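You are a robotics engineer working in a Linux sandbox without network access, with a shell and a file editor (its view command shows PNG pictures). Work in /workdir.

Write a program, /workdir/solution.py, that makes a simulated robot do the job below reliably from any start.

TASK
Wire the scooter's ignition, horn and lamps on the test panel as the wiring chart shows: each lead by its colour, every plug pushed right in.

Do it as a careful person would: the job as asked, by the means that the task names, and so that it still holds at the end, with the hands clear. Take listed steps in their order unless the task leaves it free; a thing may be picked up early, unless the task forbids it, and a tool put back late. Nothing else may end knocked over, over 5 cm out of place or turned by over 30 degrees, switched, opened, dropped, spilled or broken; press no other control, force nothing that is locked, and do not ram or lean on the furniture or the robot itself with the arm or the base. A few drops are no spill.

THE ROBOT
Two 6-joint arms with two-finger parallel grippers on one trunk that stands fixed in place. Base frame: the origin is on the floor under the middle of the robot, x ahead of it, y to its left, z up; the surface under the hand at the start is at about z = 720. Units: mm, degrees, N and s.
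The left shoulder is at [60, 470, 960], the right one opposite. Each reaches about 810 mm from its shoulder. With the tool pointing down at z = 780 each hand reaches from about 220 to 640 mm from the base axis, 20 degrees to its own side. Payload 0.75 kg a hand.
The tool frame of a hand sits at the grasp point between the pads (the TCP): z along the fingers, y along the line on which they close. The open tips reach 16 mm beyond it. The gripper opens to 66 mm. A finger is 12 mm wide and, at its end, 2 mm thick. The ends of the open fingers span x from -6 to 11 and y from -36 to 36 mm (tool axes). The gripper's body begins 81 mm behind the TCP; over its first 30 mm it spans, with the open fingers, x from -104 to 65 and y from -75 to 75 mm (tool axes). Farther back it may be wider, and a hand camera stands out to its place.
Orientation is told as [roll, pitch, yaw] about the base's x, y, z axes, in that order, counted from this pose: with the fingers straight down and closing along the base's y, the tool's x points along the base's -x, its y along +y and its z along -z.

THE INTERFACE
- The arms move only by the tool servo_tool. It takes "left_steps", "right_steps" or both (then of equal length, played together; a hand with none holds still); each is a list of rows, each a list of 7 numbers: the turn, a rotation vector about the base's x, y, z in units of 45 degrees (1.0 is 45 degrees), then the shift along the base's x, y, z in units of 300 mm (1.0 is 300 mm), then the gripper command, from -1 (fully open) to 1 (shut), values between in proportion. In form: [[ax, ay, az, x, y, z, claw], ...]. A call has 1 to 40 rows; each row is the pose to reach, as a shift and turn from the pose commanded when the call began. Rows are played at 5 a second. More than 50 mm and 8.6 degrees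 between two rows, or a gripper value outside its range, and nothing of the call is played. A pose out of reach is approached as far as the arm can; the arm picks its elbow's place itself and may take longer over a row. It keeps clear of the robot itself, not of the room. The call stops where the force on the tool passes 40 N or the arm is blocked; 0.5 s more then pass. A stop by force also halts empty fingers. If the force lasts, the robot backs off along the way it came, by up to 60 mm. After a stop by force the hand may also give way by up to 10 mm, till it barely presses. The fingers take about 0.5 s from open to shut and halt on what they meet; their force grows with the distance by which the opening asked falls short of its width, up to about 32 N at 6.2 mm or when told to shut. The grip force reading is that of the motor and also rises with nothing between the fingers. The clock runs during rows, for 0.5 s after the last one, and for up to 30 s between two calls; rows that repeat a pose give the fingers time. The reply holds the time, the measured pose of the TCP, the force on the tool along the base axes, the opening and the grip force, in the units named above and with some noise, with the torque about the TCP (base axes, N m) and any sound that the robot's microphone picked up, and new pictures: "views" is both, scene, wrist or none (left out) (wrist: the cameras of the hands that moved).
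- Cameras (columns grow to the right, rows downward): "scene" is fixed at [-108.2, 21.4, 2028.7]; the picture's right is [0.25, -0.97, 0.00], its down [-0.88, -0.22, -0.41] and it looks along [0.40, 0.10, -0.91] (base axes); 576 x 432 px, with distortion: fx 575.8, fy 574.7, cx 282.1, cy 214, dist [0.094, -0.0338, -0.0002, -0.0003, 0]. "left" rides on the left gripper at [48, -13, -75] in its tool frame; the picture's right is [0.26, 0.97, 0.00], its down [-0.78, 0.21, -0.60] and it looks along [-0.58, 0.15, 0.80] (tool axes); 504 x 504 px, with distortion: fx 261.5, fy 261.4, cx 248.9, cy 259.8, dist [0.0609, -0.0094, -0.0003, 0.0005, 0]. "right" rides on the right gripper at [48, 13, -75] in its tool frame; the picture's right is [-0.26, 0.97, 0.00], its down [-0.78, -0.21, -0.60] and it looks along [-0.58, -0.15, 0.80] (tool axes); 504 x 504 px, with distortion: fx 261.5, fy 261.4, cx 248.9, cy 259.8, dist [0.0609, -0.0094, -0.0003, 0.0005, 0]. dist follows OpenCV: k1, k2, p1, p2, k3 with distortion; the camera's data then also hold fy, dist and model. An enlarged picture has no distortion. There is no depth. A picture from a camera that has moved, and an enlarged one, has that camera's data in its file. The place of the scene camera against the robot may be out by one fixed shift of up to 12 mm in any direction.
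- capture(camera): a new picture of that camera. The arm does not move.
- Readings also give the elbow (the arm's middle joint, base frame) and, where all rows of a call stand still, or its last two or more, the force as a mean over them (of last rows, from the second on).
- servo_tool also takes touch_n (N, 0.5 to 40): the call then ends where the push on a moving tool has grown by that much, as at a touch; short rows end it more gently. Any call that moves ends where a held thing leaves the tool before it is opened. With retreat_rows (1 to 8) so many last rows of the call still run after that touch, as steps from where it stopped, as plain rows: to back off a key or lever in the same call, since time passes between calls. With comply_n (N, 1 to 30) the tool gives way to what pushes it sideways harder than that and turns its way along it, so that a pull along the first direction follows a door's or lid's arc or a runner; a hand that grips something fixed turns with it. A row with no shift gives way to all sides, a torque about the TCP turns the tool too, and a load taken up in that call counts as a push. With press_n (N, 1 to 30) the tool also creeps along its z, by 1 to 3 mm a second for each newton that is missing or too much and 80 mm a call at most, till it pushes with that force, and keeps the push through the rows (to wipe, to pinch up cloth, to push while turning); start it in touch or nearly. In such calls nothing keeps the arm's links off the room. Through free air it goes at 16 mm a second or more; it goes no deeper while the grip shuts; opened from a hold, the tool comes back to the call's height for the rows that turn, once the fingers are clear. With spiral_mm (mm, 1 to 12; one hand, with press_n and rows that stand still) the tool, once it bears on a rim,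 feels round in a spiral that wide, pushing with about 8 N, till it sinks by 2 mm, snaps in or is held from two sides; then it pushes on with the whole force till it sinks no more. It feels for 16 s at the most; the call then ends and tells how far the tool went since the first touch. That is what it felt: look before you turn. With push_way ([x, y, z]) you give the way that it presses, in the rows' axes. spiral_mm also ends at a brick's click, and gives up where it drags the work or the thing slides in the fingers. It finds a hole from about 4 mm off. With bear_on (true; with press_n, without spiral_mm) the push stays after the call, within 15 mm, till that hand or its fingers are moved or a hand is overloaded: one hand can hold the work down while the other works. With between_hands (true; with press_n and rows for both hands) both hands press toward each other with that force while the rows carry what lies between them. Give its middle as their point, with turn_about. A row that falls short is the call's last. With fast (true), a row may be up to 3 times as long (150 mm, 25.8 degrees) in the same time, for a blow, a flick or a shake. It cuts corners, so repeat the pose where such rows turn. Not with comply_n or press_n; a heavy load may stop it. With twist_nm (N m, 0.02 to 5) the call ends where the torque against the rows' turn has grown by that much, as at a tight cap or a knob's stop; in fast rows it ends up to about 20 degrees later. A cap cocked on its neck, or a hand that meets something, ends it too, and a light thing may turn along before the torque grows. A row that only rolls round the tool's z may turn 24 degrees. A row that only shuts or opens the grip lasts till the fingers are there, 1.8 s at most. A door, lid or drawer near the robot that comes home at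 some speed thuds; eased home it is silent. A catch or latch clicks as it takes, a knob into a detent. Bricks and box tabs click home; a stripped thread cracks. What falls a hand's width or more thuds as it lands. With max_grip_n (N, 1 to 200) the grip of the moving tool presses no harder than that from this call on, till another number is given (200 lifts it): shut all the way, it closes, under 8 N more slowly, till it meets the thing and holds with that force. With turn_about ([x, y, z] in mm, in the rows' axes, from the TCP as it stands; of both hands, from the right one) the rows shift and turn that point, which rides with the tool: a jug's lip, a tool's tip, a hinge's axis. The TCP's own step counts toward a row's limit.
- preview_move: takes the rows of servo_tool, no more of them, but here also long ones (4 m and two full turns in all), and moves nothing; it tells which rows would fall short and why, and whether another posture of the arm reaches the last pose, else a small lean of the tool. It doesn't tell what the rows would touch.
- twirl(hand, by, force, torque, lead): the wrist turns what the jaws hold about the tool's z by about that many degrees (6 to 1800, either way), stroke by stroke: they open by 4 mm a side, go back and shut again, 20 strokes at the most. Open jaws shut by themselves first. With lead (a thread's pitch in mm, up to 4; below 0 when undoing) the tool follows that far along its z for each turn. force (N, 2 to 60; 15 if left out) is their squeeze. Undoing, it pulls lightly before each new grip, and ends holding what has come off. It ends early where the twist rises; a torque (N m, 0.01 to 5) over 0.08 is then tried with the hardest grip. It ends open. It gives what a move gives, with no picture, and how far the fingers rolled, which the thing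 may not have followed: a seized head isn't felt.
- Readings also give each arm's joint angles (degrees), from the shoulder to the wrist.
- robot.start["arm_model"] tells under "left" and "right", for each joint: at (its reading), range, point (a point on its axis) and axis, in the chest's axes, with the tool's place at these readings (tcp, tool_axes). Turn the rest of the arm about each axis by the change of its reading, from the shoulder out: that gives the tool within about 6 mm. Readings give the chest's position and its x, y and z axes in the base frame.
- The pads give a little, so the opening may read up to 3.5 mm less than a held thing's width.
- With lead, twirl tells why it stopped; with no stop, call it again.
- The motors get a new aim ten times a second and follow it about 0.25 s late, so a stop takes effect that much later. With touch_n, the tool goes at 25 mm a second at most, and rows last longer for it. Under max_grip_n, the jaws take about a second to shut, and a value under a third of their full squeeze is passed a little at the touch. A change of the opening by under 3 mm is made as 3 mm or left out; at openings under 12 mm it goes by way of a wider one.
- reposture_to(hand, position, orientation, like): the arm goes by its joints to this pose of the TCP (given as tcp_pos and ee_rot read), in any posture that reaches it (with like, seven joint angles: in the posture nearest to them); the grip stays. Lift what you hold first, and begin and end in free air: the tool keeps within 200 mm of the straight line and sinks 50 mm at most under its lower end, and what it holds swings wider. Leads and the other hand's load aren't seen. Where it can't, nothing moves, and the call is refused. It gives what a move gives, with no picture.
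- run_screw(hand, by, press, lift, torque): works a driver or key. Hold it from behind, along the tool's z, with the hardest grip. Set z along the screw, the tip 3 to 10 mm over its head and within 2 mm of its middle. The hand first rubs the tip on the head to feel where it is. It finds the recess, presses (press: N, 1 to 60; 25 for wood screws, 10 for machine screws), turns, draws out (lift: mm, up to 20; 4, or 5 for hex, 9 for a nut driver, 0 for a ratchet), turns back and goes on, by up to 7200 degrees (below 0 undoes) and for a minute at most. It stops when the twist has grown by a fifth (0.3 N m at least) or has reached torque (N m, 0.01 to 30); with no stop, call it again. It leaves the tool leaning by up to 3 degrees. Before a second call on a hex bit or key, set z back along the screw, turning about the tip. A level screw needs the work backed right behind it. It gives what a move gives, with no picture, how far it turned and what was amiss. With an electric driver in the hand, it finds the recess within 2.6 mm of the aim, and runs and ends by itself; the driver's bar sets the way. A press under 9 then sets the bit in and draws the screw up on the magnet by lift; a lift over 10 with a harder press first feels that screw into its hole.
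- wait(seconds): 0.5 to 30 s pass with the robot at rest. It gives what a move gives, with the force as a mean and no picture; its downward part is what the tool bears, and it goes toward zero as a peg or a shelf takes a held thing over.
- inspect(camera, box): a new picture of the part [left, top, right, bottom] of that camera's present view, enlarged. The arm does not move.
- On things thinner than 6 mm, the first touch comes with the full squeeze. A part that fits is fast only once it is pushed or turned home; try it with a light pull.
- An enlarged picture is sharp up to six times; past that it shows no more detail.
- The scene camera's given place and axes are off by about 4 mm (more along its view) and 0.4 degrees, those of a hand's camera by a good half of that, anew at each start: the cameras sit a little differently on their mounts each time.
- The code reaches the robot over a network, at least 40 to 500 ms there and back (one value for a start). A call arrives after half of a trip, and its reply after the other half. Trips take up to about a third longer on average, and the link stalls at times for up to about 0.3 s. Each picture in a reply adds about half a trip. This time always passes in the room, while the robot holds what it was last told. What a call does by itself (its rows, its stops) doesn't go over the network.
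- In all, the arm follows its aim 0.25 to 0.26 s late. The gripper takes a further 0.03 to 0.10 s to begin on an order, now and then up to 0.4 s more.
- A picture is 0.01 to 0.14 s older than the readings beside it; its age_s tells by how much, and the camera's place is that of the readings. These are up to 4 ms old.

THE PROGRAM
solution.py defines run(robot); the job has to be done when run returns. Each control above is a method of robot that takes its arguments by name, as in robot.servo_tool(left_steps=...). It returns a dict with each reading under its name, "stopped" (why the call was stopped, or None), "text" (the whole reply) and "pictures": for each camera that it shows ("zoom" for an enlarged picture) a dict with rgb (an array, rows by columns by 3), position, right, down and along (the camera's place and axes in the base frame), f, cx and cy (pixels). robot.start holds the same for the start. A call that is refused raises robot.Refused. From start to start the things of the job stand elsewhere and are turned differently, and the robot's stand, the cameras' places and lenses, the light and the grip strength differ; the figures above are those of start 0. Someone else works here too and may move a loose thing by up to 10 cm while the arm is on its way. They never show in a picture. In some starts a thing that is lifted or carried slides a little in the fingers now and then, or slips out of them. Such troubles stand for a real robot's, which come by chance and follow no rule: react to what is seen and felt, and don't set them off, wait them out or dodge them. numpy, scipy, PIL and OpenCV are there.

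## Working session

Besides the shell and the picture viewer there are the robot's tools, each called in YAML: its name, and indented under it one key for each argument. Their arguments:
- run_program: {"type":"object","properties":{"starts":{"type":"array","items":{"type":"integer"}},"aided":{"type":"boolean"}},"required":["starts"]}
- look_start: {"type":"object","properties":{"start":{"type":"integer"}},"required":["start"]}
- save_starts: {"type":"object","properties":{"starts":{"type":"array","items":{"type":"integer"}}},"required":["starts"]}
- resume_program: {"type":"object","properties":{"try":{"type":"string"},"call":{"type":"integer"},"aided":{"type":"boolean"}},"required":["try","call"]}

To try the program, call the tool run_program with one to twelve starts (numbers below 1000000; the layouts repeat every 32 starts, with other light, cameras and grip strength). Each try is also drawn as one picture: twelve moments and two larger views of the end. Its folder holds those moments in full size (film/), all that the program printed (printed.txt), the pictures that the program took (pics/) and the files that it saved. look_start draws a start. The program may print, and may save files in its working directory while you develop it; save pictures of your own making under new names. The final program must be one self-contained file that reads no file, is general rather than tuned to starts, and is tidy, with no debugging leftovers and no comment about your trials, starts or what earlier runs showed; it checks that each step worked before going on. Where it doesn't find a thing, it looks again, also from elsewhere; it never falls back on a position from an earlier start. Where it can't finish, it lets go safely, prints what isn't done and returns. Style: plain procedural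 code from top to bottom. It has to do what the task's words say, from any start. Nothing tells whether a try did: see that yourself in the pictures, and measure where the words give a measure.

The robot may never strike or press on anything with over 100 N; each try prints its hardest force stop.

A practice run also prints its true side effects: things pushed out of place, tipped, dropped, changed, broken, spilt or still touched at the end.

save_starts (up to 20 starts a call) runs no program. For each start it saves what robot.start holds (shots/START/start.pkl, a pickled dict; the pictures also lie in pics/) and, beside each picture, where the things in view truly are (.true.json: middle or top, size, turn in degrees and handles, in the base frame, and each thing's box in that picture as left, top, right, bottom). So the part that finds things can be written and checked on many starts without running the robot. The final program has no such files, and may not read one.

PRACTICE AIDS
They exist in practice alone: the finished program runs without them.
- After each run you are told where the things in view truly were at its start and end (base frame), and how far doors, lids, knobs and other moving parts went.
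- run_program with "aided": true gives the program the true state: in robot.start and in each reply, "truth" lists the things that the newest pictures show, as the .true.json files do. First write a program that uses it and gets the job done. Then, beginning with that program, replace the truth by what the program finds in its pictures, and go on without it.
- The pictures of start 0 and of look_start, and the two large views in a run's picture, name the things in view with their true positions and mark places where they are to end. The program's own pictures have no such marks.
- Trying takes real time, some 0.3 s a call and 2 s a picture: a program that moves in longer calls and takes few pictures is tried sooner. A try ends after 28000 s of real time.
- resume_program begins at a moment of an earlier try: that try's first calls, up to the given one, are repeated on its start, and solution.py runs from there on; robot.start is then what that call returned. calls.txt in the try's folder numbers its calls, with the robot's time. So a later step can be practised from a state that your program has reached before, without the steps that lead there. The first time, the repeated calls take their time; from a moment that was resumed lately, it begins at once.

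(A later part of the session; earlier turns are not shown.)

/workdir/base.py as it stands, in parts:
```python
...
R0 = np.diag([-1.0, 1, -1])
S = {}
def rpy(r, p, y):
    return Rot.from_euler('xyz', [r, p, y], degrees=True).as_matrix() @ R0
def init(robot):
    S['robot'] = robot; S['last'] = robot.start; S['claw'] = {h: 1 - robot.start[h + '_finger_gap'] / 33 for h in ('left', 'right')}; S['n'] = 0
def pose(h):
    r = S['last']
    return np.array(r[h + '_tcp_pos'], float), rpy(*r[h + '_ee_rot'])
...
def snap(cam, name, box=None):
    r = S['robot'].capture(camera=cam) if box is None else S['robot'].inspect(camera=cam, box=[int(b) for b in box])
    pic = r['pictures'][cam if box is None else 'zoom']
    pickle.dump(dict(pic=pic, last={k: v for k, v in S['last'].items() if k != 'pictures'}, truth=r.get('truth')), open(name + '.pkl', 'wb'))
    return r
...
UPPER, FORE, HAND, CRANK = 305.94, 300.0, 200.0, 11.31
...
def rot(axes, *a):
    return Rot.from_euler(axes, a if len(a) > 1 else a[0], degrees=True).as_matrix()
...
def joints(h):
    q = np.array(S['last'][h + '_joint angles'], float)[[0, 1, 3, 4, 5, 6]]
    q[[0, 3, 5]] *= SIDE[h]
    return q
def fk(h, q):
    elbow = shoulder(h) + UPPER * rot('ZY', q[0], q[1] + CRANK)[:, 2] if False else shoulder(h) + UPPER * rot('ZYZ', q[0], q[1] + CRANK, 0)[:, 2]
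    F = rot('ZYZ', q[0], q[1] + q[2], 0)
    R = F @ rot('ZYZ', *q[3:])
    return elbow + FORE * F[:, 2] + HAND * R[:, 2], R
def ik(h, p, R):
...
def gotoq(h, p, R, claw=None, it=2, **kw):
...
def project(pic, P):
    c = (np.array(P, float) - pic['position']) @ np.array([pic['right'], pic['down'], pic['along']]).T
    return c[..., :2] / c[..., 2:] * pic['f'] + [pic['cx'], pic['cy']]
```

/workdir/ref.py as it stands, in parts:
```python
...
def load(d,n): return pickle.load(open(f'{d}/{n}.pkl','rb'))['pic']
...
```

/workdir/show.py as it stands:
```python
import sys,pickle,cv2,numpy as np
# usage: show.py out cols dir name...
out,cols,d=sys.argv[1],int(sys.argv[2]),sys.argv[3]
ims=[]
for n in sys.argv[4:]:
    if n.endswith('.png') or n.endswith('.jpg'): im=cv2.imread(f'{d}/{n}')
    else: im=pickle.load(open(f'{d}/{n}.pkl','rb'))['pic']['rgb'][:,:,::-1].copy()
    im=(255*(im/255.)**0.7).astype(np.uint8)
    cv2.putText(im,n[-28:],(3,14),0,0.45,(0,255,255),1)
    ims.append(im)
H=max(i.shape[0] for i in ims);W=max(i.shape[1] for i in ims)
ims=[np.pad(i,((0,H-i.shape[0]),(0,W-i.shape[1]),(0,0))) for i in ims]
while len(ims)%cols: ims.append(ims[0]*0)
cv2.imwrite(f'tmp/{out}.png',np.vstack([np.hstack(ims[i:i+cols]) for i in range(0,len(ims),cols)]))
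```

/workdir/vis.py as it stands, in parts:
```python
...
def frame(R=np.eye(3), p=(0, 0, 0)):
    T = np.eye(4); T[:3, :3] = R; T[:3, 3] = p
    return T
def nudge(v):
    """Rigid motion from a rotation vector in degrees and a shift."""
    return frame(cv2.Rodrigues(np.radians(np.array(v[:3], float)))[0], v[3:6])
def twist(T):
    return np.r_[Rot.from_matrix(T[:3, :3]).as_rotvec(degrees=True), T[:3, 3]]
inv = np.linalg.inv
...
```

View /workdir/tmp/a.png

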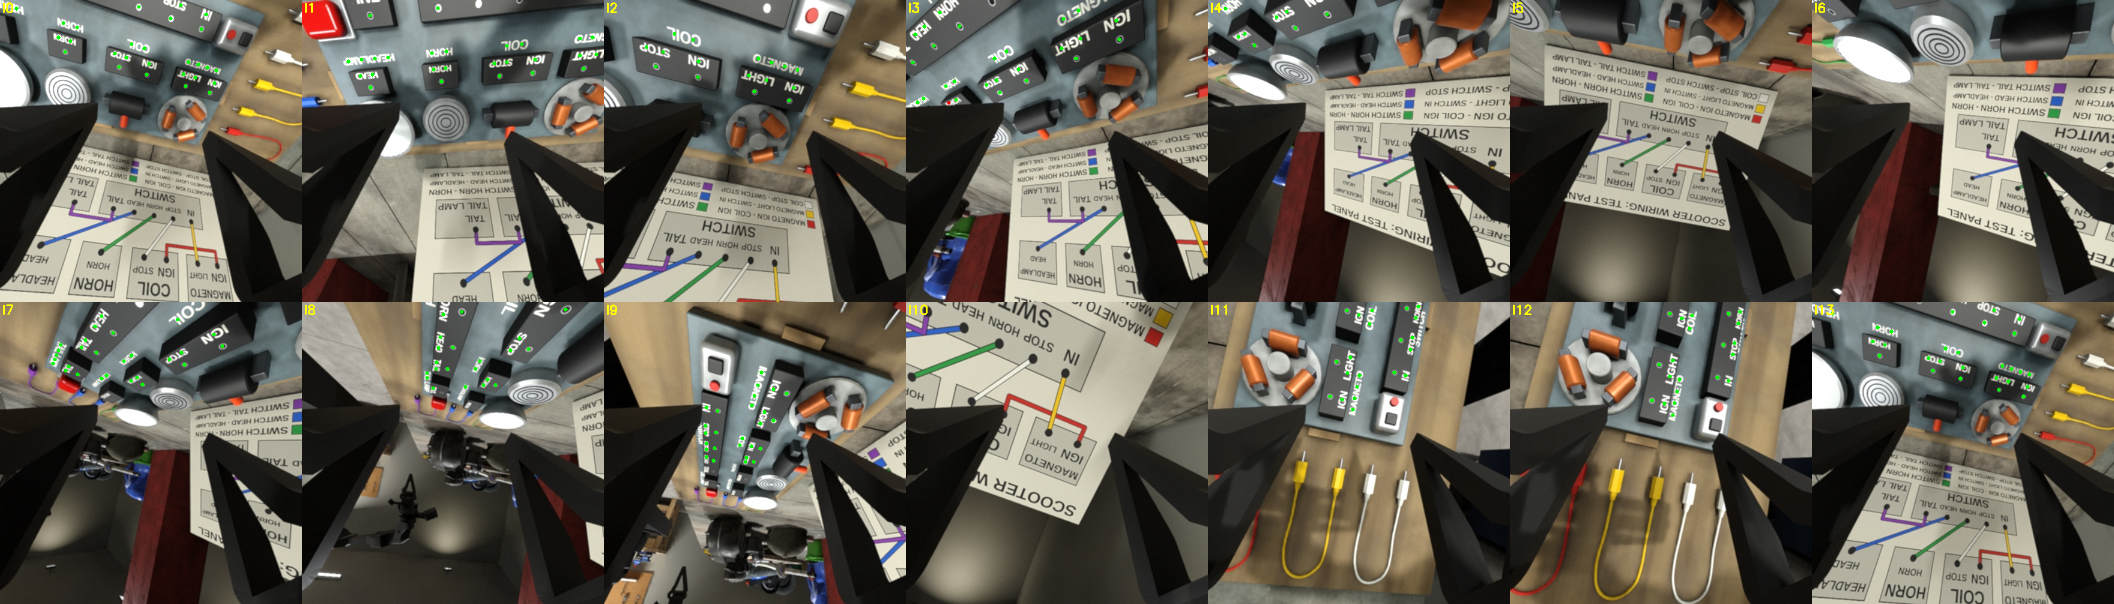

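```bash
cd /workdir; sed -n 11,15p runs/006_start4/printed.txt | cut -c1-260; cat > t2.py <<'EOF'
exec(open('base.py').read()); exec(open('vis.py').read())
data=[d for d in pickle.load(open('tmp/cal4.pkl','rb')) if d[3]['count']>6]
def grav(h,q):
    # gravity torque about each joint (Nm)
    U=rot('ZYZ',q[0],q[1]+CRANK,0);F=rot('ZYZ',q[0],q[1]+q[2],0);F2=F@rot('Z',q[3]);W=F2@rot('Y',q[4]);R=W@rot('Z',q[5])
    e=UPPER*U[:,2];w=e+FORE*F[:,2]
    ms=[(0.79,0.69*e),(0.74,e+0.55*FORE*F[:,2]),(0.95,w+90*R[:,2]-8*R[:,0])]
    ax=[np.array([0,0,1.]),U[:,1],U[:,1],F[:,2],F2[:,1],R[:,2]];pt=[e*0,e*0,e,w,w,w];first=[0,0,1,2,2,2]
    return np.array([sum(np.cross(c-pt[j],[0,0,-9.81*m])@ax[j] for m,c in ms[first[j]:])/1000 for j in range(6)])
def pred(x,h,last,C):
    S['last']=last;q=joints(h);a=x[4:22] if h=='left' else x[22:40]
    p,R=fk(h,q);p2,R2=fk(h,q+a[:6]+a[6:12]*grav(h,q))
    return inv(frame(rot('Z',x[3]),x[:3]+[436,137,764]))@frame(R2,p2)@inv(frame(R,p))@C@nudge(a[12:18])
sd=np.r_[.3,.3,.1,.3,np.tile(np.r_[[2]*6,.001,.3,.3,1,1,1,[.3]*3,[2.5]*3],2)]
def res(x):
    out=[]
    for h,last,C,r in data:
        cov=inv(r['info'])+np.diag([.05]*3+[.2]*3)**2
        out.append(np.linalg.cholesky(inv(cov)).T@twist(inv(r['T'])@pred(x,h,last,C)))
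    return np.r_[np.concatenate(out),x/sd]
x=least_squares(res,np.zeros(40)).x
print(x[:4]);print(x[4:22]);print(x[22:])
for h,last,C,r in data:
    T=pred(x,h,last,C);S['last']=last;print(h,twist(r['T']@inv(T))[:3],r['T'][:3,3]-T[:3,3],grav(h,joints(h)))
EOF
python3 t2.py
```

```text
left gotoq [376. 207. 874.] tcp_pos=[372.9, 208.2, 879.3] ee_rot=[0.4, -50.9, -90.2] ft_force=[-3.1, 0.5, 1.8] finger_gap=66.0 joint angles=[18.9, 15.1, 0.0, 124.6, -106.3, -49.7, 52.9] t=40.0 stop=None
left gotoq [406. 327. 874.] tcp_pos=[403.3, 326.4, 866.8] ee_rot=[-1.9, -20.2, -89.6] ft_force=[0.3, 0.1, -3.4] finger_gap=66.0 joint angles=[12.1, 12.3, 0.0, 116.1, -154.2, -52.0, 86.0] t=43.4 stop=None
left gotoq [406. 357. 874.] tcp_pos=[565.2, 364.4, 935.9] ee_rot=[-16.3, -50.2, 7.6] ft_force=[1.7, -0.4, -0.9] finger_gap=66.0 joint angles=[11.2, 12.0, 0.0, 115.5, -108.4, -1.7, 120.2] t=47.9 stop=None
left gotoq [406. 357. 854.] tcp_pos=[409.2, 358.0, 867.7] ee_rot=[-0.2, 37.5, 89.5] ft_force=[0.5, 0.5, 1.9] finger_gap=66.0 joint angles=[-1.5, 14.8, 0.0, 119.3, 46.3, 57.4, 58.2] t=55.0 stop=None
left gotoq [436. 357. 854.] tcp_pos=[431.4, 357.4, 850.9] ee_rot=[1.1, 40.1, 91.0] ft_force=[-3.6, -0.7, 0.5] finger_gap=66.0 joint angles=[-2.5, 21.1, 0.0, 114.5, 49.0, 58.6, 56.1] t=57.1 stop=None
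[-0.59  0.26  0.17 -0.36]
[ 0.18  1.29 -0.41  0.16  0.83  0.62  0.   -0.07 -0.04 -0.1  -0.35  0.03 -0.31 -0.3  -0.2  -1.51 -0.79  3.64]
[-0.86  1.54 -1.52  0.95  1.73  2.77 -0.   -0.06  0.16 -0.31 -0.3   0.03 -0.06 -0.11  0.06 -2.29  0.15 -0.58]
left [-0.14 -0.12  0.  ] [-0.63  0.88 -0.17] [ 0.    7.66  3.97 -0.05  0.06  0.  ]
left [ 0.02  0.04 -0.01] [0.1  0.01 0.1 ] [ 0.    9.11  4.01 -0.03  0.07  0.  ]
left [-0.08 -0.08 -0.02] [ 0.18  0.12 -0.36] [ 0.    7.31  3.6  -0.03  0.05  0.  ]
left [-0.03 -0.08  0.03] [-0.23  0.17 -0.34] [ 0.    6.08  3.62  0.08  0.33 -0.  ]
left [-0.32 -0.01 -0.08] [ 0.04  0.24 -1.02] [0.   5.19 2.96 0.1  0.61 0.  ]
left [-0.11 -0.01  0.03] [-0.45  0.85  0.41] [ 0.    5.19  2.86  0.21  0.49 -0.  ]
left [ 0.09 -0.08  0.05] [-0.42  0.23  0.23] [0.   5.8  2.81 0.43 0.42 0.  ]
left [ 0.1  -0.15  0.  ] [ 0.06 -0.86 -0.16] [ 0.    5.87  3.18  0.28  0.05 -0.  ]
left [-0.22  0.03 -0.11] [ 0.41  0.13 -1.1 ] [ 0.    5.81  2.85  0.32 -0.24 -0.  ]
left [-0.14  0.05 -0.12] [ 0.73 -0.11 -0.91] [ 0.    6.36  2.77  0.34 -0.28  0.  ]
left [-0.12 -0.12 -0.  ] [-0.55  0.79 -0.05] [ 0.    7.78  3.96 -0.03  0.05 -0.  ]
right [ 0.06 -0.1  -0.01] [-0.24 -0.37 -0.43] [ 0.    8.92  4.13  0.12  0.25 -0.  ]
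right [ 0.08  0.04 -0.02] [ 0.15 -0.07 -0.12] [0.   9.62 4.25 0.12 0.39 0.  ]
right [0.07 0.24 0.07] [ 0.23 -0.13 -0.01] [0.   9.9  4.23 0.02 0.67 0.  ]
right [ 0.01  0.02 -0.05] [-0.23 -0.1   0.08] [ 0.    9.25  4.02 -0.4   0.04  0.  ]
right [ 0.12 -0.1   0.04] [-0.1  -0.37 -0.59] [ 0.    8.59  3.94 -0.24  0.2   0.  ]
right [0.18 0.03 0.03] [ 0.82 -0.26 -0.6 ] [ 0.    9.32  3.95  0.09  0.03 -0.  ]
right [ 0.57 -0.1   0.07] [-0.29 -1.81 -0.55] [ 0.    8.25  3.7  -0.13  0.09 -0.  ]
right [0.27 0.1  0.11] [ 0.27 -0.69 -1.24] [ 0.    7.71  3.42 -0.3  -0.03 -0.  ]
right [0.14 0.2  0.14] [ 0.63  0.02 -0.54] [ 0.    8.1   3.57 -0.33 -0.    0.  ]
right [ 0.05 -0.07  0.02] [-0.3  -0.31 -0.22] [0.   9.05 4.15 0.1  0.24 0.  ]
```

```bash
cd /workdir; cat > e4.py <<'EOF'
def tilt(az, t):
    return rot('Z', az) @ rot('Y', -t) @ R0
def qread(h):
    q = joints(h)
    return min(ik(h, *pose(h)), key=lambda s: np.abs(s - q).max())
def jrows(h, qc, seq):
    p0, Ra = fk(h, qc)
    rows = [[*(Rot.from_matrix(R @ Ra.T).as_rotvec(degrees=True) / 45), *((p - p0) / 300), S['claw'][h]] for p, R in (fk(h, q) for q in seq)]
    S['last'] = S['robot'].servo_tool(**{h + '_steps': [[float(v) for v in r] for r in rows]})
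def run(robot):
    init(robot)
    S['claw'] = dict(left=-1, right=-1)
    gotoq('right', np.array([400, -200, 900]), rpy(0, 0, 0), claw=0.55)
    pic = robot.capture(camera='scene')['pictures']['scene']
    u, v = project(pic, [420, -200, 960]); print(u, v)
    for i, az in enumerate((35, -55)):
        gotoq('right', np.array([400, -200, 850]), rpy(0, 0, az + 30))
        u, v = project(pic, [410, -200, 910])
        snap('scene', f'g{i}', [u - 130, v - 98, u + 130, v + 98])
    gotoq('right', np.array([330, -350, 950]), rpy(0, 0, 0), it=1)
    h = 'left'
    gotoq(h, np.array([400, 200, 870]), tilt(-80, 50), claw=0.55)
    qc = qread(h); q0 = qc.copy()
    def step(d, n=1):
        nonlocal qc
        jrows(h, qc, [qc + d * (k + 1) / n for k in range(n)] + [qc + d]); qc = qc + d
        print(f"{(qc - q0)[0]:.2f}", qread(h) - qc, S['last'][h + '_ft_force'], S['last'][h + '_ft_torque'])
    sg = np.array([1, -1, -1, 1, 1, 1.])
    step(sg * 3, 3)
    for _ in range(2):
        S['last'] = robot.wait(seconds=2); print('wait', qread(h) - qc, S['last'][h + '_mean force'])
    for _ in range(12): step(-sg * 0.25)
    for _ in range(12): step(sg * 0.25)
    step(-sg * 3, 1)
    step(sg * 3, 1)
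    step(-sg * 6, 6)
    for _ in range(2):
        jrows(h, qc, [qc + sg * a * (-1) ** k for k, a in enumerate(np.linspace(1.5, 0, 12))] + [qc]); print('dither', qread(h) - qc)
EOF
cat base.py e4.py > solution.py
```

```text
(no output)
```

run_program:
  starts: [7]

```text
start 7: the program crashed; ended at 57 s after 40 calls; force stops 0; side effects: none; picture: runs/007_start7/film.png
truly, at the start (base frame, mm): red lead middle [520.0, 468.0, 735.0]; red plug middle [496.0, 385.0, 739.0], turned 0.0 degrees; red plug middle [544.0, 385.0, 739.0], turned 0.0 degrees; yellow lead middle [430.0, 468.0, 735.0]; yellow plug middle [406.0, 385.0, 739.0], turned 0.0 degrees; yellow plug middle [454.0, 385.0, 739.0], turned 0.0 degrees; white lead middle [339.0, 468.0, 735.0]; white plug middle [316.0, 385.0, 739.0], turned 0.0 degrees; white plug middle [364.0, 385.0, 739.0], turned 0.0 degrees; green lead middle [519.0, -200.0, 735.0]; green plug middle [494.0, -116.0, 739.0], turned 0.0 degrees; green plug middle [542.0, -116.0, 739.0], turned 0.0 degrees; blue lead middle [429.0, -200.0, 735.0]; blue plug middle [404.0, -116.0, 739.0], turned 0.0 degrees; blue plug middle [452.0, -116.0, 739.0], turned 0.0 degrees; purple lead middle [338.0, -200.0, 735.0]
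truly, at the end (base frame, mm): red lead middle [520.0, 468.0, 735.0]; red plug middle [496.0, 385.0, 739.0], turned 0.0 degrees; red plug middle [544.0, 385.0, 739.0], turned 0.0 degrees; yellow lead middle [430.0, 468.0, 735.0]; yellow plug middle [406.0, 385.0, 739.0], turned 0.0 degrees; yellow plug middle [454.0, 385.0, 739.0], turned 0.0 degrees; white lead middle [339.0, 468.0, 735.0]; white plug middle [316.0, 385.0, 739.0], turned 0.0 degrees; white plug middle [364.0, 385.0, 739.0], turned 0.0 degrees; green lead middle [519.0, -200.0, 735.0]; green plug middle [494.0, -116.0, 739.0], turned 0.0 degrees; green plug middle [542.0, -116.0, 739.0], turned 0.0 degrees; blue lead middle [429.0, -200.0, 735.0]; blue plug middle [404.0, -116.0, 739.0], turned 0.0 degrees; blue plug middle [452.0, -116.0, 739.0], turned 0.0 degrees; purple lead middle [338.0, -200.0, 735.0]
 0.3, 0.3] [-0.03, -0.06, -0.08]
1.25 [ 0.37  0.03 -0.1  -4.12 -0.24  4.55] [-1.0, -0.8, 1.2] [0.08, 0.01, 0.01]
1.00 [ 0.53 -0.09  0.18 -4.88 -0.79  5.2 ] [0.0, -0.6, 1.2] [0.04, 0.09, 0.08]
0.75 [ 0.39 -0.06 -0.03 -7.69 -0.53  8.1 ] [0.2, -0.2, 0.3] [0.05, 0.03, 0.02]
0.50 [ 0.34 -0.16  0.01 -3.54 -0.3   3.83] [-0.1, -0.3, 0.2] [-0.08, -0.07, -0.05]
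0.25 [ 0.42 -0.02  0.01 -2.45 -0.42  2.94] [-0.3, -0.8, 0.3] [0.04, 0.0, -0.01]
0.00 [ 0.52 -0.03  0.23 10.19 -0.59 -9.8 ] [-0.5, -0.5, 0.9] [0.08, 0.06, 0.04]
0.25 [ 0.23  0.21  0.5   7.78 -0.83 -7.76] [-0.6, 0.4, 0.2] [-0.04, -0.06, -0.1]
0.50 [ 0.21  0.48  0.65 -6.35 -1.07  6.5 ] [-1.5, 0.5, -0.7] [-0.14, -0.05, -0.06]
0.75 [ 0.05  0.72  0.62 -2.55 -0.57  2.54] [-0.9, 0.3, -0.1] [-0.06, -0.09, -0.08]
1.00 [ 0.18  1.    0.72 -2.02 -0.82  2.18] [-0.2, 1.6, -0.4] [-0.01, -0.09, -0.1]
1.25 [ 0.28  1.17  0.88 -5.98 -0.97  6.11] [2.5, 0.2, -1.9] [0.03, 0.04, 0.04]
1.50 [ 0.24  1.08  1.02 -4.36 -0.94  4.29] [1.7, 1.0, -1.6] [0.01, 0.04, 0.04]
1.75 [ 0.23  1.12  0.78 -9.54 -0.84  9.65] [1.5, 0.3, -1.9] [-0.03, -0.08, -0.08]
2.00 [ 0.1   1.33  0.63 -5.86 -0.53  5.93] [1.5, 1.0, -2.1] [-0.12, -0.09, -0.06]
2.25 [ 0.32  1.28  0.76 -5.43 -0.99  5.58] [1.6, 0.3, -2.0] [-0.08, -0.05, -0.08]
2.50 [ 0.05  1.3   0.7  -3.36 -0.45  3.46] [1.6, 0.0, -1.3] [-0.1, -0.06, -0.04]
2.75 [ 0.17  1.38  0.64 -2.49 -0.78  2.38] [1.2, -0.1, -1.9] [-0.06, -0.03, 0.01]
3.00 [ 0.14  1.18  0.72 -2.6  -0.59  2.42] [1.2, 1.2, -0.5] [-0.07, -0.03, -0.06]
Traceback (most recent call last):
  File "solution.py", line 118, in run
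    step(-sg * 3, 1)
    ~~~~^^^^^^^^^^^^
  File "solution.py", line 110, in step
    jrows(h, qc, [qc + d * (k + 1) / n for k in range(n)] + [qc + d]); qc = qc + d
    ~~~~~^^^^^^^^^^^^^^^^^^^^^^^^^^^^^^^^^^^^^^^^^^^^^^^^^^^^^^^^^^^^
  File "solution.py", line 93, in jrows
    S['last'] = S['robot'].servo_tool(**{h + '_steps': [[float(v) for v in r] for r in rows]})
                ~~~~~~~~~~~~~~~~~~~~~^^^^^^^^^^^^^^^^^^^^^^^^^^^^^^^^^^^^^^^^^^^^^^^^^^^^^^^^^
Refused: row 1 steps farther than a row can; nothing moved
```

```bash
cd /workdir; head -20 runs/007_start7/printed.txt | cut -c1-250; python3 show.py a 2 runs/007_start7 g0 g1; python3 -c "
import cv2; im=cv2.imread('tmp/a.png'); cv2.imwrite('tmp/a.png',cv2.resize((255*(im/255.)**0.65).astype('uint8'),None,fx=1.4,fy=1.4,interpolation=cv2.INTER_CUBIC))"
```

```text
right goto [ 400 -200  900] tcp_pos=[399.4, -201.0, 899.9] ee_rot=[0.2, 0.3, -0.1] ft_force=[4.7, 3.4, -1.9] finger_gap=14.8 joint angles=[38.3, 20.1, 0.0, 93.8, 0.4, 66.2, 38.1] t=4.3 stop=None
396.42346928409506 166.04335128812934
right goto [ 400 -200  850] tcp_pos=[400.5, -200.5, 850.3] ee_rot=[0.2, 0.0, 64.8] ft_force=[0.3, 1.1, 1.9] finger_gap=14.8 joint angles=[38.2, 24.7, 0.0, 97.0, 0.2, 58.4, -26.7] t=9.1 stop=None
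right goto [ 400 -200  850] tcp_pos=[398.4, -200.2, 846.9] ee_rot=[-0.8, 0.0, -25.3] ft_force=[-1.7, 0.4, -0.4] finger_gap=14.8 joint angles=[38.7, 25.2, 0.0, 97.0, -0.4, 58.6, 64.2] t=14.8 stop=None
right gotoq [ 330 -350  950] tcp_pos=[335.5, -346.3, 953.6] ee_rot=[1.4, 0.5, -0.3] ft_force=[4.5, 2.6, -1.2] finger_gap=14.8 joint angles=[23.2, -6.9, 0.0, 118.8, 1.6, 68.1, 22.9] t=17.7 stop=None
left goto [400 200 870] tcp_pos=[532.2, 274.1, 959.2] ee_rot=[25.9, -49.4, -54.3] ft_force=[0.1, -1.6, 0.7] finger_gap=15.1 joint angles=[22.9, 8.5, 0.0, 116.4, -48.5, 1.4, 28.6] t=22.3 stop=None
3.00 [ 0.22  1.39  0.83 -1.51 -1.11  1.8 ] [1.3, 0.9, -2.4] [-0.11, -0.06, -0.14]
wait [ 0.22  1.28  0.75 -0.23 -0.99  0.47] [1.63, 0.51, -1.52]
wait [ 0.2   1.22  0.64 -1.55 -0.89  1.84] [1.78, -0.07, -1.74]
2.75 [ 0.42  0.96  0.39  0.08 -0.68  0.14] [1.5, 0.5, -1.1] [-0.04, -0.04, -0.08]
2.50 [ 0.49  0.76  0.17  1.42 -0.75 -0.86] [1.5, -1.2, 0.6] [0.03, 0.08, 0.13]
2.25 [ 0.49  0.44  0.05 -0.75 -0.6   1.06] [0.9, -0.9, 0.3] [-0.03, 0.04, 0.02]
2.00 [ 0.46  0.24 -0.09 -2.8  -0.43  3.06] [-0.3, -1.8, 1.1] [0.09, 0.04, 0.05]
1.75 [ 0.45 -0.    0.05 -1.71 -0.39  2.04] [-0.7, -1.0, 1.4] [0.04, 0.08, 0.07]
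1.50 [ 0.29 -0.06  0.06  0.5  -0.34 -0.18] [-1.2, 0.3, 0.3] [-0.03, -0.06, -0.08]
1.25 [ 0.37  0.03 -0.1  -4.12 -0.24  4.55] [-1.0, -0.8, 1.2] [0.08, 0.01, 0.01]
1.00 [ 0.53 -0.09  0.18 -4.88 -0.79  5.2 ] [0.0, -0.6, 1.2] [0.04, 0.09, 0.08]
0.75 [ 0.39 -0.06 -0.03 -7.69 -0.53  8.1 ] [0.2, -0.2, 0.3] [0.05, 0.03, 0.02]
0.50 [ 0.34 -0.16  0.01 -3.54 -0.3   3.83] [-0.1, -0.3, 0.2] [-0.08, -0.07, -0.05]
0.25 [ 0.42 -0.02  0.01 -2.45 -0.42  2.94] [-0.3, -0.8, 0.3] [0.04, 0.0, -0.01]
```

View /workdir/tmp/a.png

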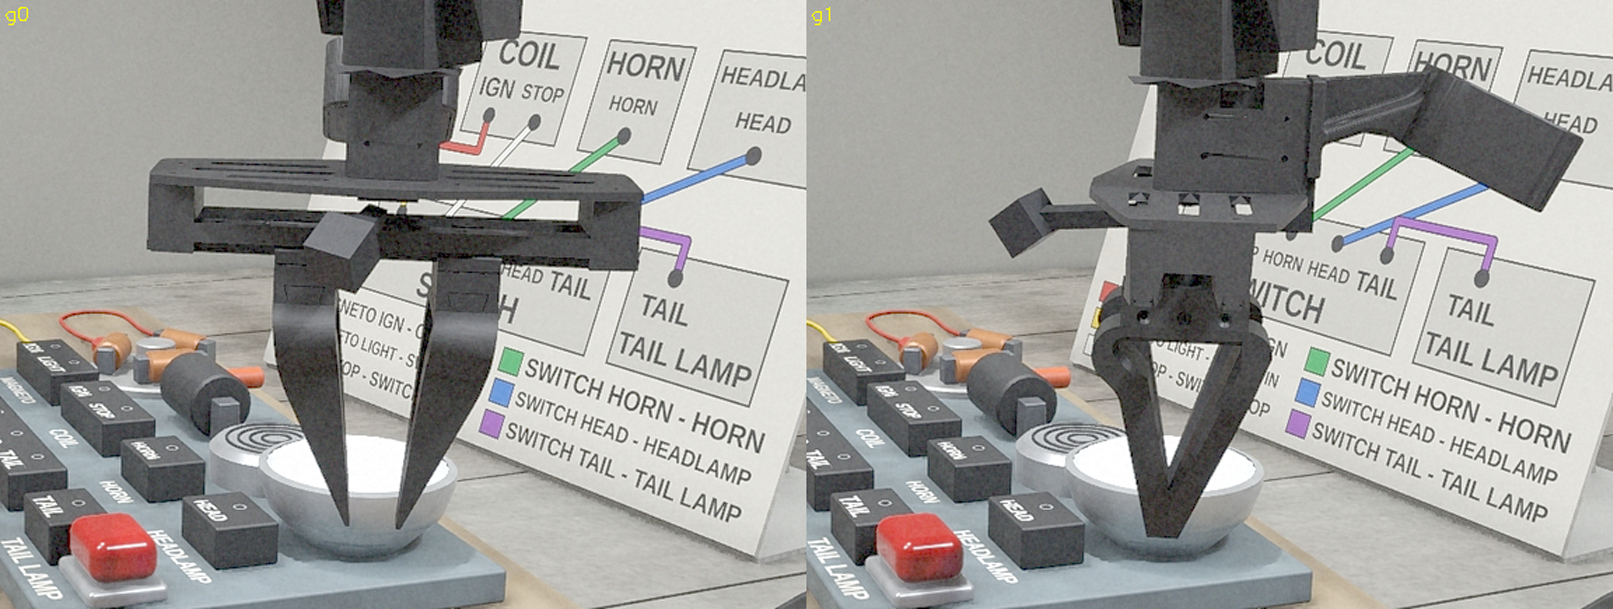

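```bash
cd /workdir; cat > core.py <<'EOF'
import cv2
import numpy as np
from scipy.spatial.transform import Rotation

# ---------------------------------------------------------------- geometry

inv, norm = np.linalg.inv, np.linalg.norm
UP = np.array([0.0, 0.0, 1.0])


def unit(v):
    return np.asarray(v, float) / max(norm(v), 1e-9)


def wrap(angle):
    return (angle + 180) % 360 - 180


def turn(vector):
    """Rotation matrix of a rotation vector in degrees."""
    return cv2.Rodrigues(np.radians(np.array(vector, float)))[0]


def zyz(a, b, c=0.0):
    return turn([0, 0, a]) @ turn([0, b, 0]) @ turn([0, 0, c])


def frame(R=np.eye(3), p=(0, 0, 0)):
    T = np.eye(4)
    T[:3, :3], T[:3, 3] = R, p
    return T


def nudge(v):
    return frame(turn(v[:3]), v[3:6])


def twist(T):
    return np.r_[Rotation.from_matrix(T[:3, :3]).as_rotvec(degrees=True), T[:3, 3]]


def apply(T, points):
    return np.asarray(points, float) @ T[:3, :3].T + T[:3, 3]


def attitude(heading, tilt):
    """Tool axes with the fingers swung from straight down toward a heading; the camera is below them if tilt > 0."""
    return zyz(heading, 180 - tilt)


# ---------------------------------------------------------------- arm model

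SIDE = {'left': -1, 'right': 1}
UPPER_ARM, FOREARM, HAND, CRANK = 305.94, 300.0, 200.0, 11.31
LIMITS = np.array([[-170, -100, 12, -165, 12, -168], [170, 67, 170, 165, 120, 168]], float)
state = {}


def forward(hand, q):
    forearm = zyz(q[0], q[1] + q[2])
    R = forearm @ zyz(*q[3:])
    wrist = state[hand]['shoulder'] + UPPER_ARM * zyz(q[0], q[1] + CRANK)[:, 2] + FOREARM * forearm[:, 2]
    return frame(R, wrist + HAND * R[:, 2])


def inverse(hand, T):
    """Elbow-up joint angles for a tool pose in the base frame, clipped to the arm's length."""
    w = T[:3, 3] - HAND * T[:3, 2] - state[hand]['shoulder']
    d = np.clip(norm(w), 20, UPPER_ARM + FOREARM - 0.01)
    lean = np.degrees(np.arctan2(np.hypot(w[0], w[1]), w[2]))
    upper = lean - np.degrees(np.arccos((UPPER_ARM ** 2 + d * d - FOREARM ** 2) / (2 * UPPER_ARM * d)))
    fore = lean + np.degrees(np.arccos((FOREARM ** 2 + d * d - UPPER_ARM ** 2) / (2 * FOREARM * d)))
    waist = np.degrees(np.arctan2(w[1], w[0]))
    W = zyz(waist, fore).T @ T[:3, :3]
    wrist = np.degrees([np.arctan2(W[1, 2], W[0, 2]), np.arccos(np.clip(W[2, 2], -1, 1)), np.arctan2(W[2, 1], -W[2, 0])])
    return np.r_[waist, upper - CRANK, fore - upper + CRANK, wrist]


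def gravity_load(q):
    """Rough torque of the arm's own weight on each joint, in N m."""
    upper, fore = zyz(q[0], q[1] + CRANK), zyz(q[0], q[1] + q[2])
    tool = fore @ zyz(*q[3:])
    wrist = 0.95 * (90 * tool[:, 2] - 8 * tool[:, 0])
    elbow = wrist + 1.36 * FOREARM * fore[:, 2]
    shoulder = elbow + 2.24 * UPPER_ARM * upper[:, 2]
    axes = [UP, upper[:, 1], upper[:, 1], fore[:, 2], fore @ zyz(q[3], 0)[:, 1], tool[:, 2]]
    return np.array([m[0] * a[1] - m[1] * a[0] for m, a in zip([shoulder, shoulder, elbow, wrist, wrist, wrist], axes)]) * 9.81e-3


# The calibration vector holds the panel's pose, then for each arm: joint offsets, joint sag per N m,
# the error of the arm's foot, that of the camera's mount, and a remainder that only holds near the last look.
ARM_SPREAD = np.r_[[2.0] * 6, 0.001, 0.15, 0.2, 0.6, 0.6, 0.3, [0.15] * 3, [1.0] * 3, [0.3] * 3, [2.0] * 3, [0.15] * 3, [0.7] * 3]
OFFSET, SAG, FOOT, MOUNT, REST = (slice(6 * i, 6 * i + 6) for i in range(5))


def arm_part(hand):
    return slice(6, 36) if hand == 'left' else slice(36, 66)


def nearness(hand, q):
    return np.exp(-np.abs(q - state[hand]['seen_at']).max() / 25)


def true_tool(hand, q, x=None):
    """Where the tool really is over the panel when the joints read q."""
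    x = state['x'] if x is None else x
    arm = x[arm_part(hand)]
    foot = frame(p=state[hand]['shoulder'])
    T = foot @ nudge(arm[FOOT]) @ inv(foot) @ forward(hand, q + arm[OFFSET] + arm[SAG] * gravity_load(q))
    return inv(nudge(x[:6])) @ T @ nudge(arm[REST] * nearness(hand, q))


def tool_camera(hand, x=None):
    x = state['x'] if x is None else x
    return state[hand]['mount'] @ nudge(x[arm_part(hand)][MOUNT])


def joints_for(hand, T):
    """The joint readings at which the tool really is at T."""
    aim = nudge(state['x'][:6]) @ T
    for _ in range(3):
        q = inverse(hand, aim)
        aim = forward(hand, q) @ inv(true_tool(hand, q)) @ T
    return inverse(hand, aim)


def tool(hand):
    return true_tool(hand, state[hand]['q'])


def jacobian(function, x, steps):
    base = function(x)
    return np.stack([(function(x + np.eye(len(x))[i] * s) - base) / s if s else 0 * base for i, s in enumerate(steps)], 1)


def calibrate(hand, residual):
    """Kalman update of the calibration; residual(x) is in units of its own noise."""
    x0, P = state['x'], state['P']
    steps = np.zeros(len(x0))
    steps[:6] = steps[arm_part(hand)] = 0.01
    x = x0
    for _ in range(3):
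        A = jacobian(residual, x, steps)
        gain = P @ A.T @ inv(A @ P @ A.T + np.eye(len(A)))
        x, before = x0 - gain @ (residual(x) - A @ (x - x0)), x
        if np.abs(x - before).max() < 0.5:
            break
    keep = np.eye(len(x)) - gain @ A
    state['x'], state['P'] = x, keep @ P @ keep.T + gain @ gain.T


# ---------------------------------------------------------------- motion

def take_readings(reply):
    state['reply'] = reply
    for hand in SIDE:
        R = Rotation.from_euler('xyz', reply[hand + '_ee_rot'], degrees=True).as_matrix() @ attitude(0, 0)
        arm = state[hand]
        arm['q'] = inverse(hand, frame(R, reply[hand + '_tcp_pos']))
        arm['gap'] = reply[hand + '_finger_gap']
        arm['force'] = np.array(reply[hand + '_ft_force'], float)


def play(hand, aims, start, **options):
    """Send joint aims as rows, counted from the aim that the arm now holds."""
    claw = float(np.clip(1 - state[hand]['opening'] / 33, -1, 1))
    poses = [forward(hand, start)]
    for a, b in zip([start] + aims, aims):
        step = twist(inv(poses[-1]) @ forward(hand, b))
        n = int(max(norm(step[:3]) / 7.5, norm(step[3:]) / 42)) + 1
        poses += [forward(hand, a + (b - a) * (i + 1) / n) for i in range(n)]
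    for first in range(0, len(poses) - 1, 40):
        origin = poses[first]
        rows = [[*map(float, twist(T @ inv(origin))[:3] / 45), *map(float, (T[:3, 3] - origin[:3, 3]) / 300), claw]
                for T in poses[first + 1:first + 41]]
        take_readings(state['robot'].servo_tool(**{hand + '_steps': rows}, **options))
        if state['reply']['stopped']:
            return False
    return True


def follow(hand, path, hold=0, **options):
    """Run through joint readings, leading each joint by the width of its friction band."""
    arm = state[hand]
    start, slack = arm['q'], arm['slack']
    aims, lead, before = [], slack, start
    for q in path:
        lead = np.where(np.abs(q - before) > 0.025, arm['band'] * np.sign(q - before), lead)
        aims.append(q + lead)
        before = q
    done = play(hand, aims + aims[-1:] * hold, start + slack, **options)
    moved = arm['q'] - start
    left_over = aims[-1] - arm['q']
    arm['slack'] = np.where(np.abs(moved) > 1.0, lead, np.clip(left_over, -arm['band'], arm['band']))
    return done


def settle(hand, T, tolerance=0.5, tries=4):
    """Correct by the readings until the tool is at T."""
    for _ in range(tries):
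        miss = twist(inv(T) @ tool(hand))
        if norm(miss[3:]) < tolerance and norm(miss[:3]) < 0.7 + tolerance / 3:
            return True
        follow(hand, [joints_for(hand, T)], hold=1)
    return False


def glide(hand, T, step=20, **options):
    """Straight move of the tool."""
    start = tool(hand)
    change = twist(T @ inv(start))[:3]
    n = int(max(norm(T[:3, 3] - start[:3, 3]) / step, norm(change) / 6)) + 1
    poses = [frame(turn(change * s) @ start[:3, :3], start[:3, 3] + (T[:3, 3] - start[:3, 3]) * s) for s in np.arange(1, n + 1) / n]
    return follow(hand, [joints_for(hand, pose) for pose in poses], **options)


def swing(hand, T):
    """Move by the joints, through free air."""
    start, end = state[hand]['q'], joints_for(hand, T)
    n = int(max(np.abs(end - start).max() / 7, norm(T[:3, 3] - tool(hand)[:3, 3]) / 35)) + 1
    return follow(hand, [start + (end - start) * (i + 1) / n for i in range(n)], hold=1)


def set_opening(hand, opening, rows=2, **options):
    state[hand]['opening'] = opening
    q = state[hand]['q']
    play(hand, [q] * rows, q, **options)


def measure_friction(hand):
    """Rock all joints to and fro; what they fail to follow is the width of their friction bands."""
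    arm = state[hand]
    way = np.array([1, -1, 1, 1, -1, 1.0])
    lost = []
    for size in (3.5, -4.0, 4.0):
        q = arm['q']
        play(hand, [q + way * size * s for s in (0.33, 0.67, 1, 1)], q)
        lost.append(4.0 - np.abs(arm['q'] - q))
    arm['band'] = np.clip(np.mean(lost[1:], 0) / 2, 0.03, 1.8)
    arm['slack'] = way * arm['band']


def start_up(robot):
    state['robot'] = robot
    for hand in SIDE:
        shoulder = np.array(robot.start['arm_model'][hand]['point'][1]) + np.round(robot.start['chest position'])
        state[hand] = dict(shoulder=shoulder, opening=66.0, slack=np.zeros(6), band=np.zeros(6), seen_at=np.zeros(6))
        sign = SIDE[hand]
        along = unit([-48, -13 * sign, 75])
        right = unit([-13 * sign, 48, 0])
        state[hand]['mount'] = frame(np.c_[right, np.cross(along, right), along], [48, 13 * sign, -75])
    take_readings(robot.start)
EOF
python3 - <<'EOF'
exec(open('/workdir/core.py').read())
import pickle
np.set_printoptions(precision=4,suppress=True)
class Rb: pass
Ms={'left':[],'right':[]}
for s in range(32):
    rb=Rb(); rb.start=pickle.load(open(f'/workdir/shots/{s}/start.pkl','rb')); start_up(rb)
    for h in SIDE:
        p=rb.start['pictures'][h]
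        Ms[h].append(inv(forward(h,state[h]['q']))@frame(np.c_[p['right'],p['down'],p['along']],p['position']))
for h in SIDE: print(np.mean(Ms[h],0),np.std(Ms[h],0)[:3], state[h]['mount'])
EOF
```

```text
[[  0.2562  -0.7756  -0.5768  47.6487]
 [  0.9666   0.2054   0.1531 -12.5716]
 [ -0.0003  -0.5968   0.8024 -75.329 ]
 [  0.       0.       0.       1.    ]] [[0.0012 0.0005 0.0006 0.3621]
 [0.0003 0.0012 0.001  0.3876]
 [0.0009 0.0006 0.0005 0.1368]] [[  0.2614  -0.8045  -0.5334  48.    ]
 [  0.9652   0.2179   0.1445 -13.    ]
 [  0.      -0.5526   0.8334 -75.    ]
 [  0.       0.       0.       1.    ]]
[[ -0.2557  -0.7759  -0.5767  47.5982]
 [  0.9667  -0.2053  -0.1525  12.6474]
 [ -0.0001  -0.5965   0.8026 -75.0272]
 [  0.       0.       0.       1.    ]] [[0.0011 0.0006 0.0007 0.6857]
 [0.0003 0.0011 0.001  0.6176]
 [0.001  0.0007 0.0005 0.174 ]] [[ -0.2614  -0.8045  -0.5334  48.    ]
 [  0.9652  -0.2179  -0.1445  13.    ]
 [  0.      -0.5526   0.8334 -75.    ]
 [  0.       0.       0.       1.    ]]
```

```bash
cd /workdir; python3 - <<'EOF'
exec(open('/workdir/core.py').read())
import pickle,os
np.set_printoptions(precision=2,suppress=True)
class Rb: pass
rb=Rb(); rb.start=pickle.load(open(f'/workdir/shots/4/start.pkl','rb')); start_up(rb)
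for h,c in (('left','l'),('right','r')):
  for k in range(0,13):
    d=pickle.load(open(f'runs/006_start4/{c}{k}.pkl','rb')); take_readings(d['last']); p=d['pic']
    print(c,k,(inv(forward(h,state[h]['q']))@frame(np.c_[p['right'],p['down'],p['along']],p['position']))[:3,3],end='; ')
print()
for s in range(8):
    rb=Rb(); rb.start=pickle.load(open(f'/workdir/shots/{s}/start.pkl','rb')); start_up(rb)
    for h in SIDE:
        p=rb.start['pictures'][h]
        print((inv(forward(h,state[h]['q']))@frame(np.c_[p['right'],p['down'],p['along']],p['position']))[:3,3], forward(h,state[h]['q'])[:3,3]-rb.start[h+'_tcp_pos'],rb.start[h+'_ee_rot'],end='; ')
    print()
EOF
```

```text
l 0 [ 47.81 -12.19 -75.53]; l 1 [ 47.38 -12.09 -75.29]; l 2 [ 47.54 -12.17 -75.63]; l 3 [ 47.95 -12.48 -75.64]; l 4 [ 47.63 -12.25 -75.76]; l 5 [ 47.26 -12.15 -75.06]; l 6 [ 47.59 -12.17 -75.29]; l 7 [ 47.75 -12.51 -75.36]; l 8 [ 47.47 -12.68 -75.62]; l 9 [ 47.87 -12.62 -75.63]; l 10 [ 47.59 -11.78 -75.11]; l 11 [ 47.69 -12.69 -75.42]; l 12 [ 47.5  -12.77 -75.69]; r 0 [ 48.26  13.44 -75.02]; r 1 [ 47.67  13.28 -75.11]; r 2 [ 47.96  13.17 -75.22]; r 3 [ 48.35  12.82 -75.53]; r 4 [ 48.4   13.37 -75.79]; r 5 [ 47.59  13.35 -75.3 ]; r 6 [ 47.32  13.49 -74.74]; r 7 [ 47.    13.57 -74.85]; r 8 [ 48.67  13.25 -75.04]; r 9 [ 48.27  11.78 -74.91]; r 10 [ 48.07  11.65 -74.87]; r 11 [ 48.33  11.83 -74.8 ]; r 12 [ 47.87  13.39 -75.16]; 
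[ 47.13 -12.27 -75.45] [0. 0. 0.] [0.1, 0.7, 0.0]; [ 47.65  13.6  -74.97] [ 0. -0. -0.] [-0.8, 0.4, 0.3]; 
[ 47.97 -12.36 -75.29] [0. 0. 0.] [0.4, 0.6, -0.1]; [ 48.28  12.52 -75.15] [-0. -0.  0.] [-0.8, 0.4, 0.2]; 
[ 48.1  -12.93 -75.33] [0. 0. 0.] [0.5, 0.7, -0.1]; [ 47.02  11.76 -75.21] [ 0.  0. -0.] [-0.9, 0.6, 0.3]; 
[ 47.13 -12.69 -75.42] [-0.  0. -0.] [0.3, 0.8, -0.1]; [ 47.24  13.18 -75.13] [-0. -0.  0.] [-0.9, 0.6, 0.2]; 
[ 47.83 -11.82 -74.88] [-0.  0.  0.] [0.2, 0.8, -0.1]; [ 48.29  12.7  -75.27] [0. 0. 0.] [-0.8, 0.5, 0.3]; 
[ 47.34 -12.68 -75.45] [0. 0. 0.] [0.0, 0.8, -0.1]; [ 46.81  12.58 -75.2 ] [-0.  0.  0.] [-0.9, 0.5, 0.2]; 
[ 47.82 -12.44 -75.27] [ 0. -0. -0.] [0.2, 0.7, 0.0]; [ 48.43  12.31 -74.78] [-0. -0.  0.] [-0.9, 0.5, 0.1]; 
[ 48.62 -12.8  -75.48] [-0.  0.  0.] [0.3, 0.7, 0.0]; [ 47.66  11.67 -75.06] [-0. -0.  0.] [-0.9, 0.4, 0.3]; 
```

```bash
cd /workdir; python3 - <<'EOF'
exec(open('/workdir/core.py').read())
import pickle,os,glob
np.set_printoptions(precision=2,suppress=True,linewidth=200)
class Rb: pass
rb=Rb(); rb.start=pickle.load(open(f'/workdir/shots/4/start.pkl','rb')); start_up(rb)
def mount(h):
    s=SIDE[h]; right=unit([-0.256*s,0.9667,0]); along=unit([-0.5768,-0.1528*s,0.8025]); along=unit(along-right*(along@right))
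    return frame(np.c_[right,np.cross(along,right),along],[47.7,12.65*s,-75.25])
A=[];B=[];J=[]
for f in glob.glob('runs/006_start4/[lr]*.pkl'):
    h='left' if os.path.basename(f)[0]=='l' else 'right'
    d=pickle.load(open(f,'rb')); take_readings(d['last']); p=d['pic']
    qc=inverse(h,frame(np.c_[p['right'],p['down'],p['along']],p['position'])@inv(mount(h)))
    j=np.array(d['last'][h+'_joint angles'])[[0,1,3,4,5,6]]; j[[0,3,5]]*=SIDE[h]
    if j[4]>0: A.append(state[h]['q']);B.append(qc);J.append(j)
A,B,J=map(np.array,(A,B,J))
print('tcp-cam',(A-B).mean(0),(A-B).std(0));print('tcp-j',(A-J).mean(0),(A-J).std(0));print('cam-j',(B-J).mean(0),(B-J).std(0))
for nm,Q in (('tcp',A),('cam',B)):
    print(nm,np.abs(np.exp(2j*np.pi*Q/(360/4096)).mean(0)))
EOF
```

```text
tcp-cam [-0.08  0.02 -0.04 -0.01  0.03 -0.01] [0.04 0.04 0.08 0.14 0.08 0.13]
tcp-j [-0.01 -0.13  0.14 -0.05 -0.02  0.04] [0.05 0.05 0.06 0.11 0.09 0.13]
cam-j [ 0.08 -0.15  0.17 -0.04 -0.05  0.05] [0.05 0.03 0.06 0.18 0.07 0.21]
tcp [0.23 0.1  0.16 0.22 0.15 0.14]
cam [0.36 0.31 0.22 0.11 0.12 0.3 ]
```

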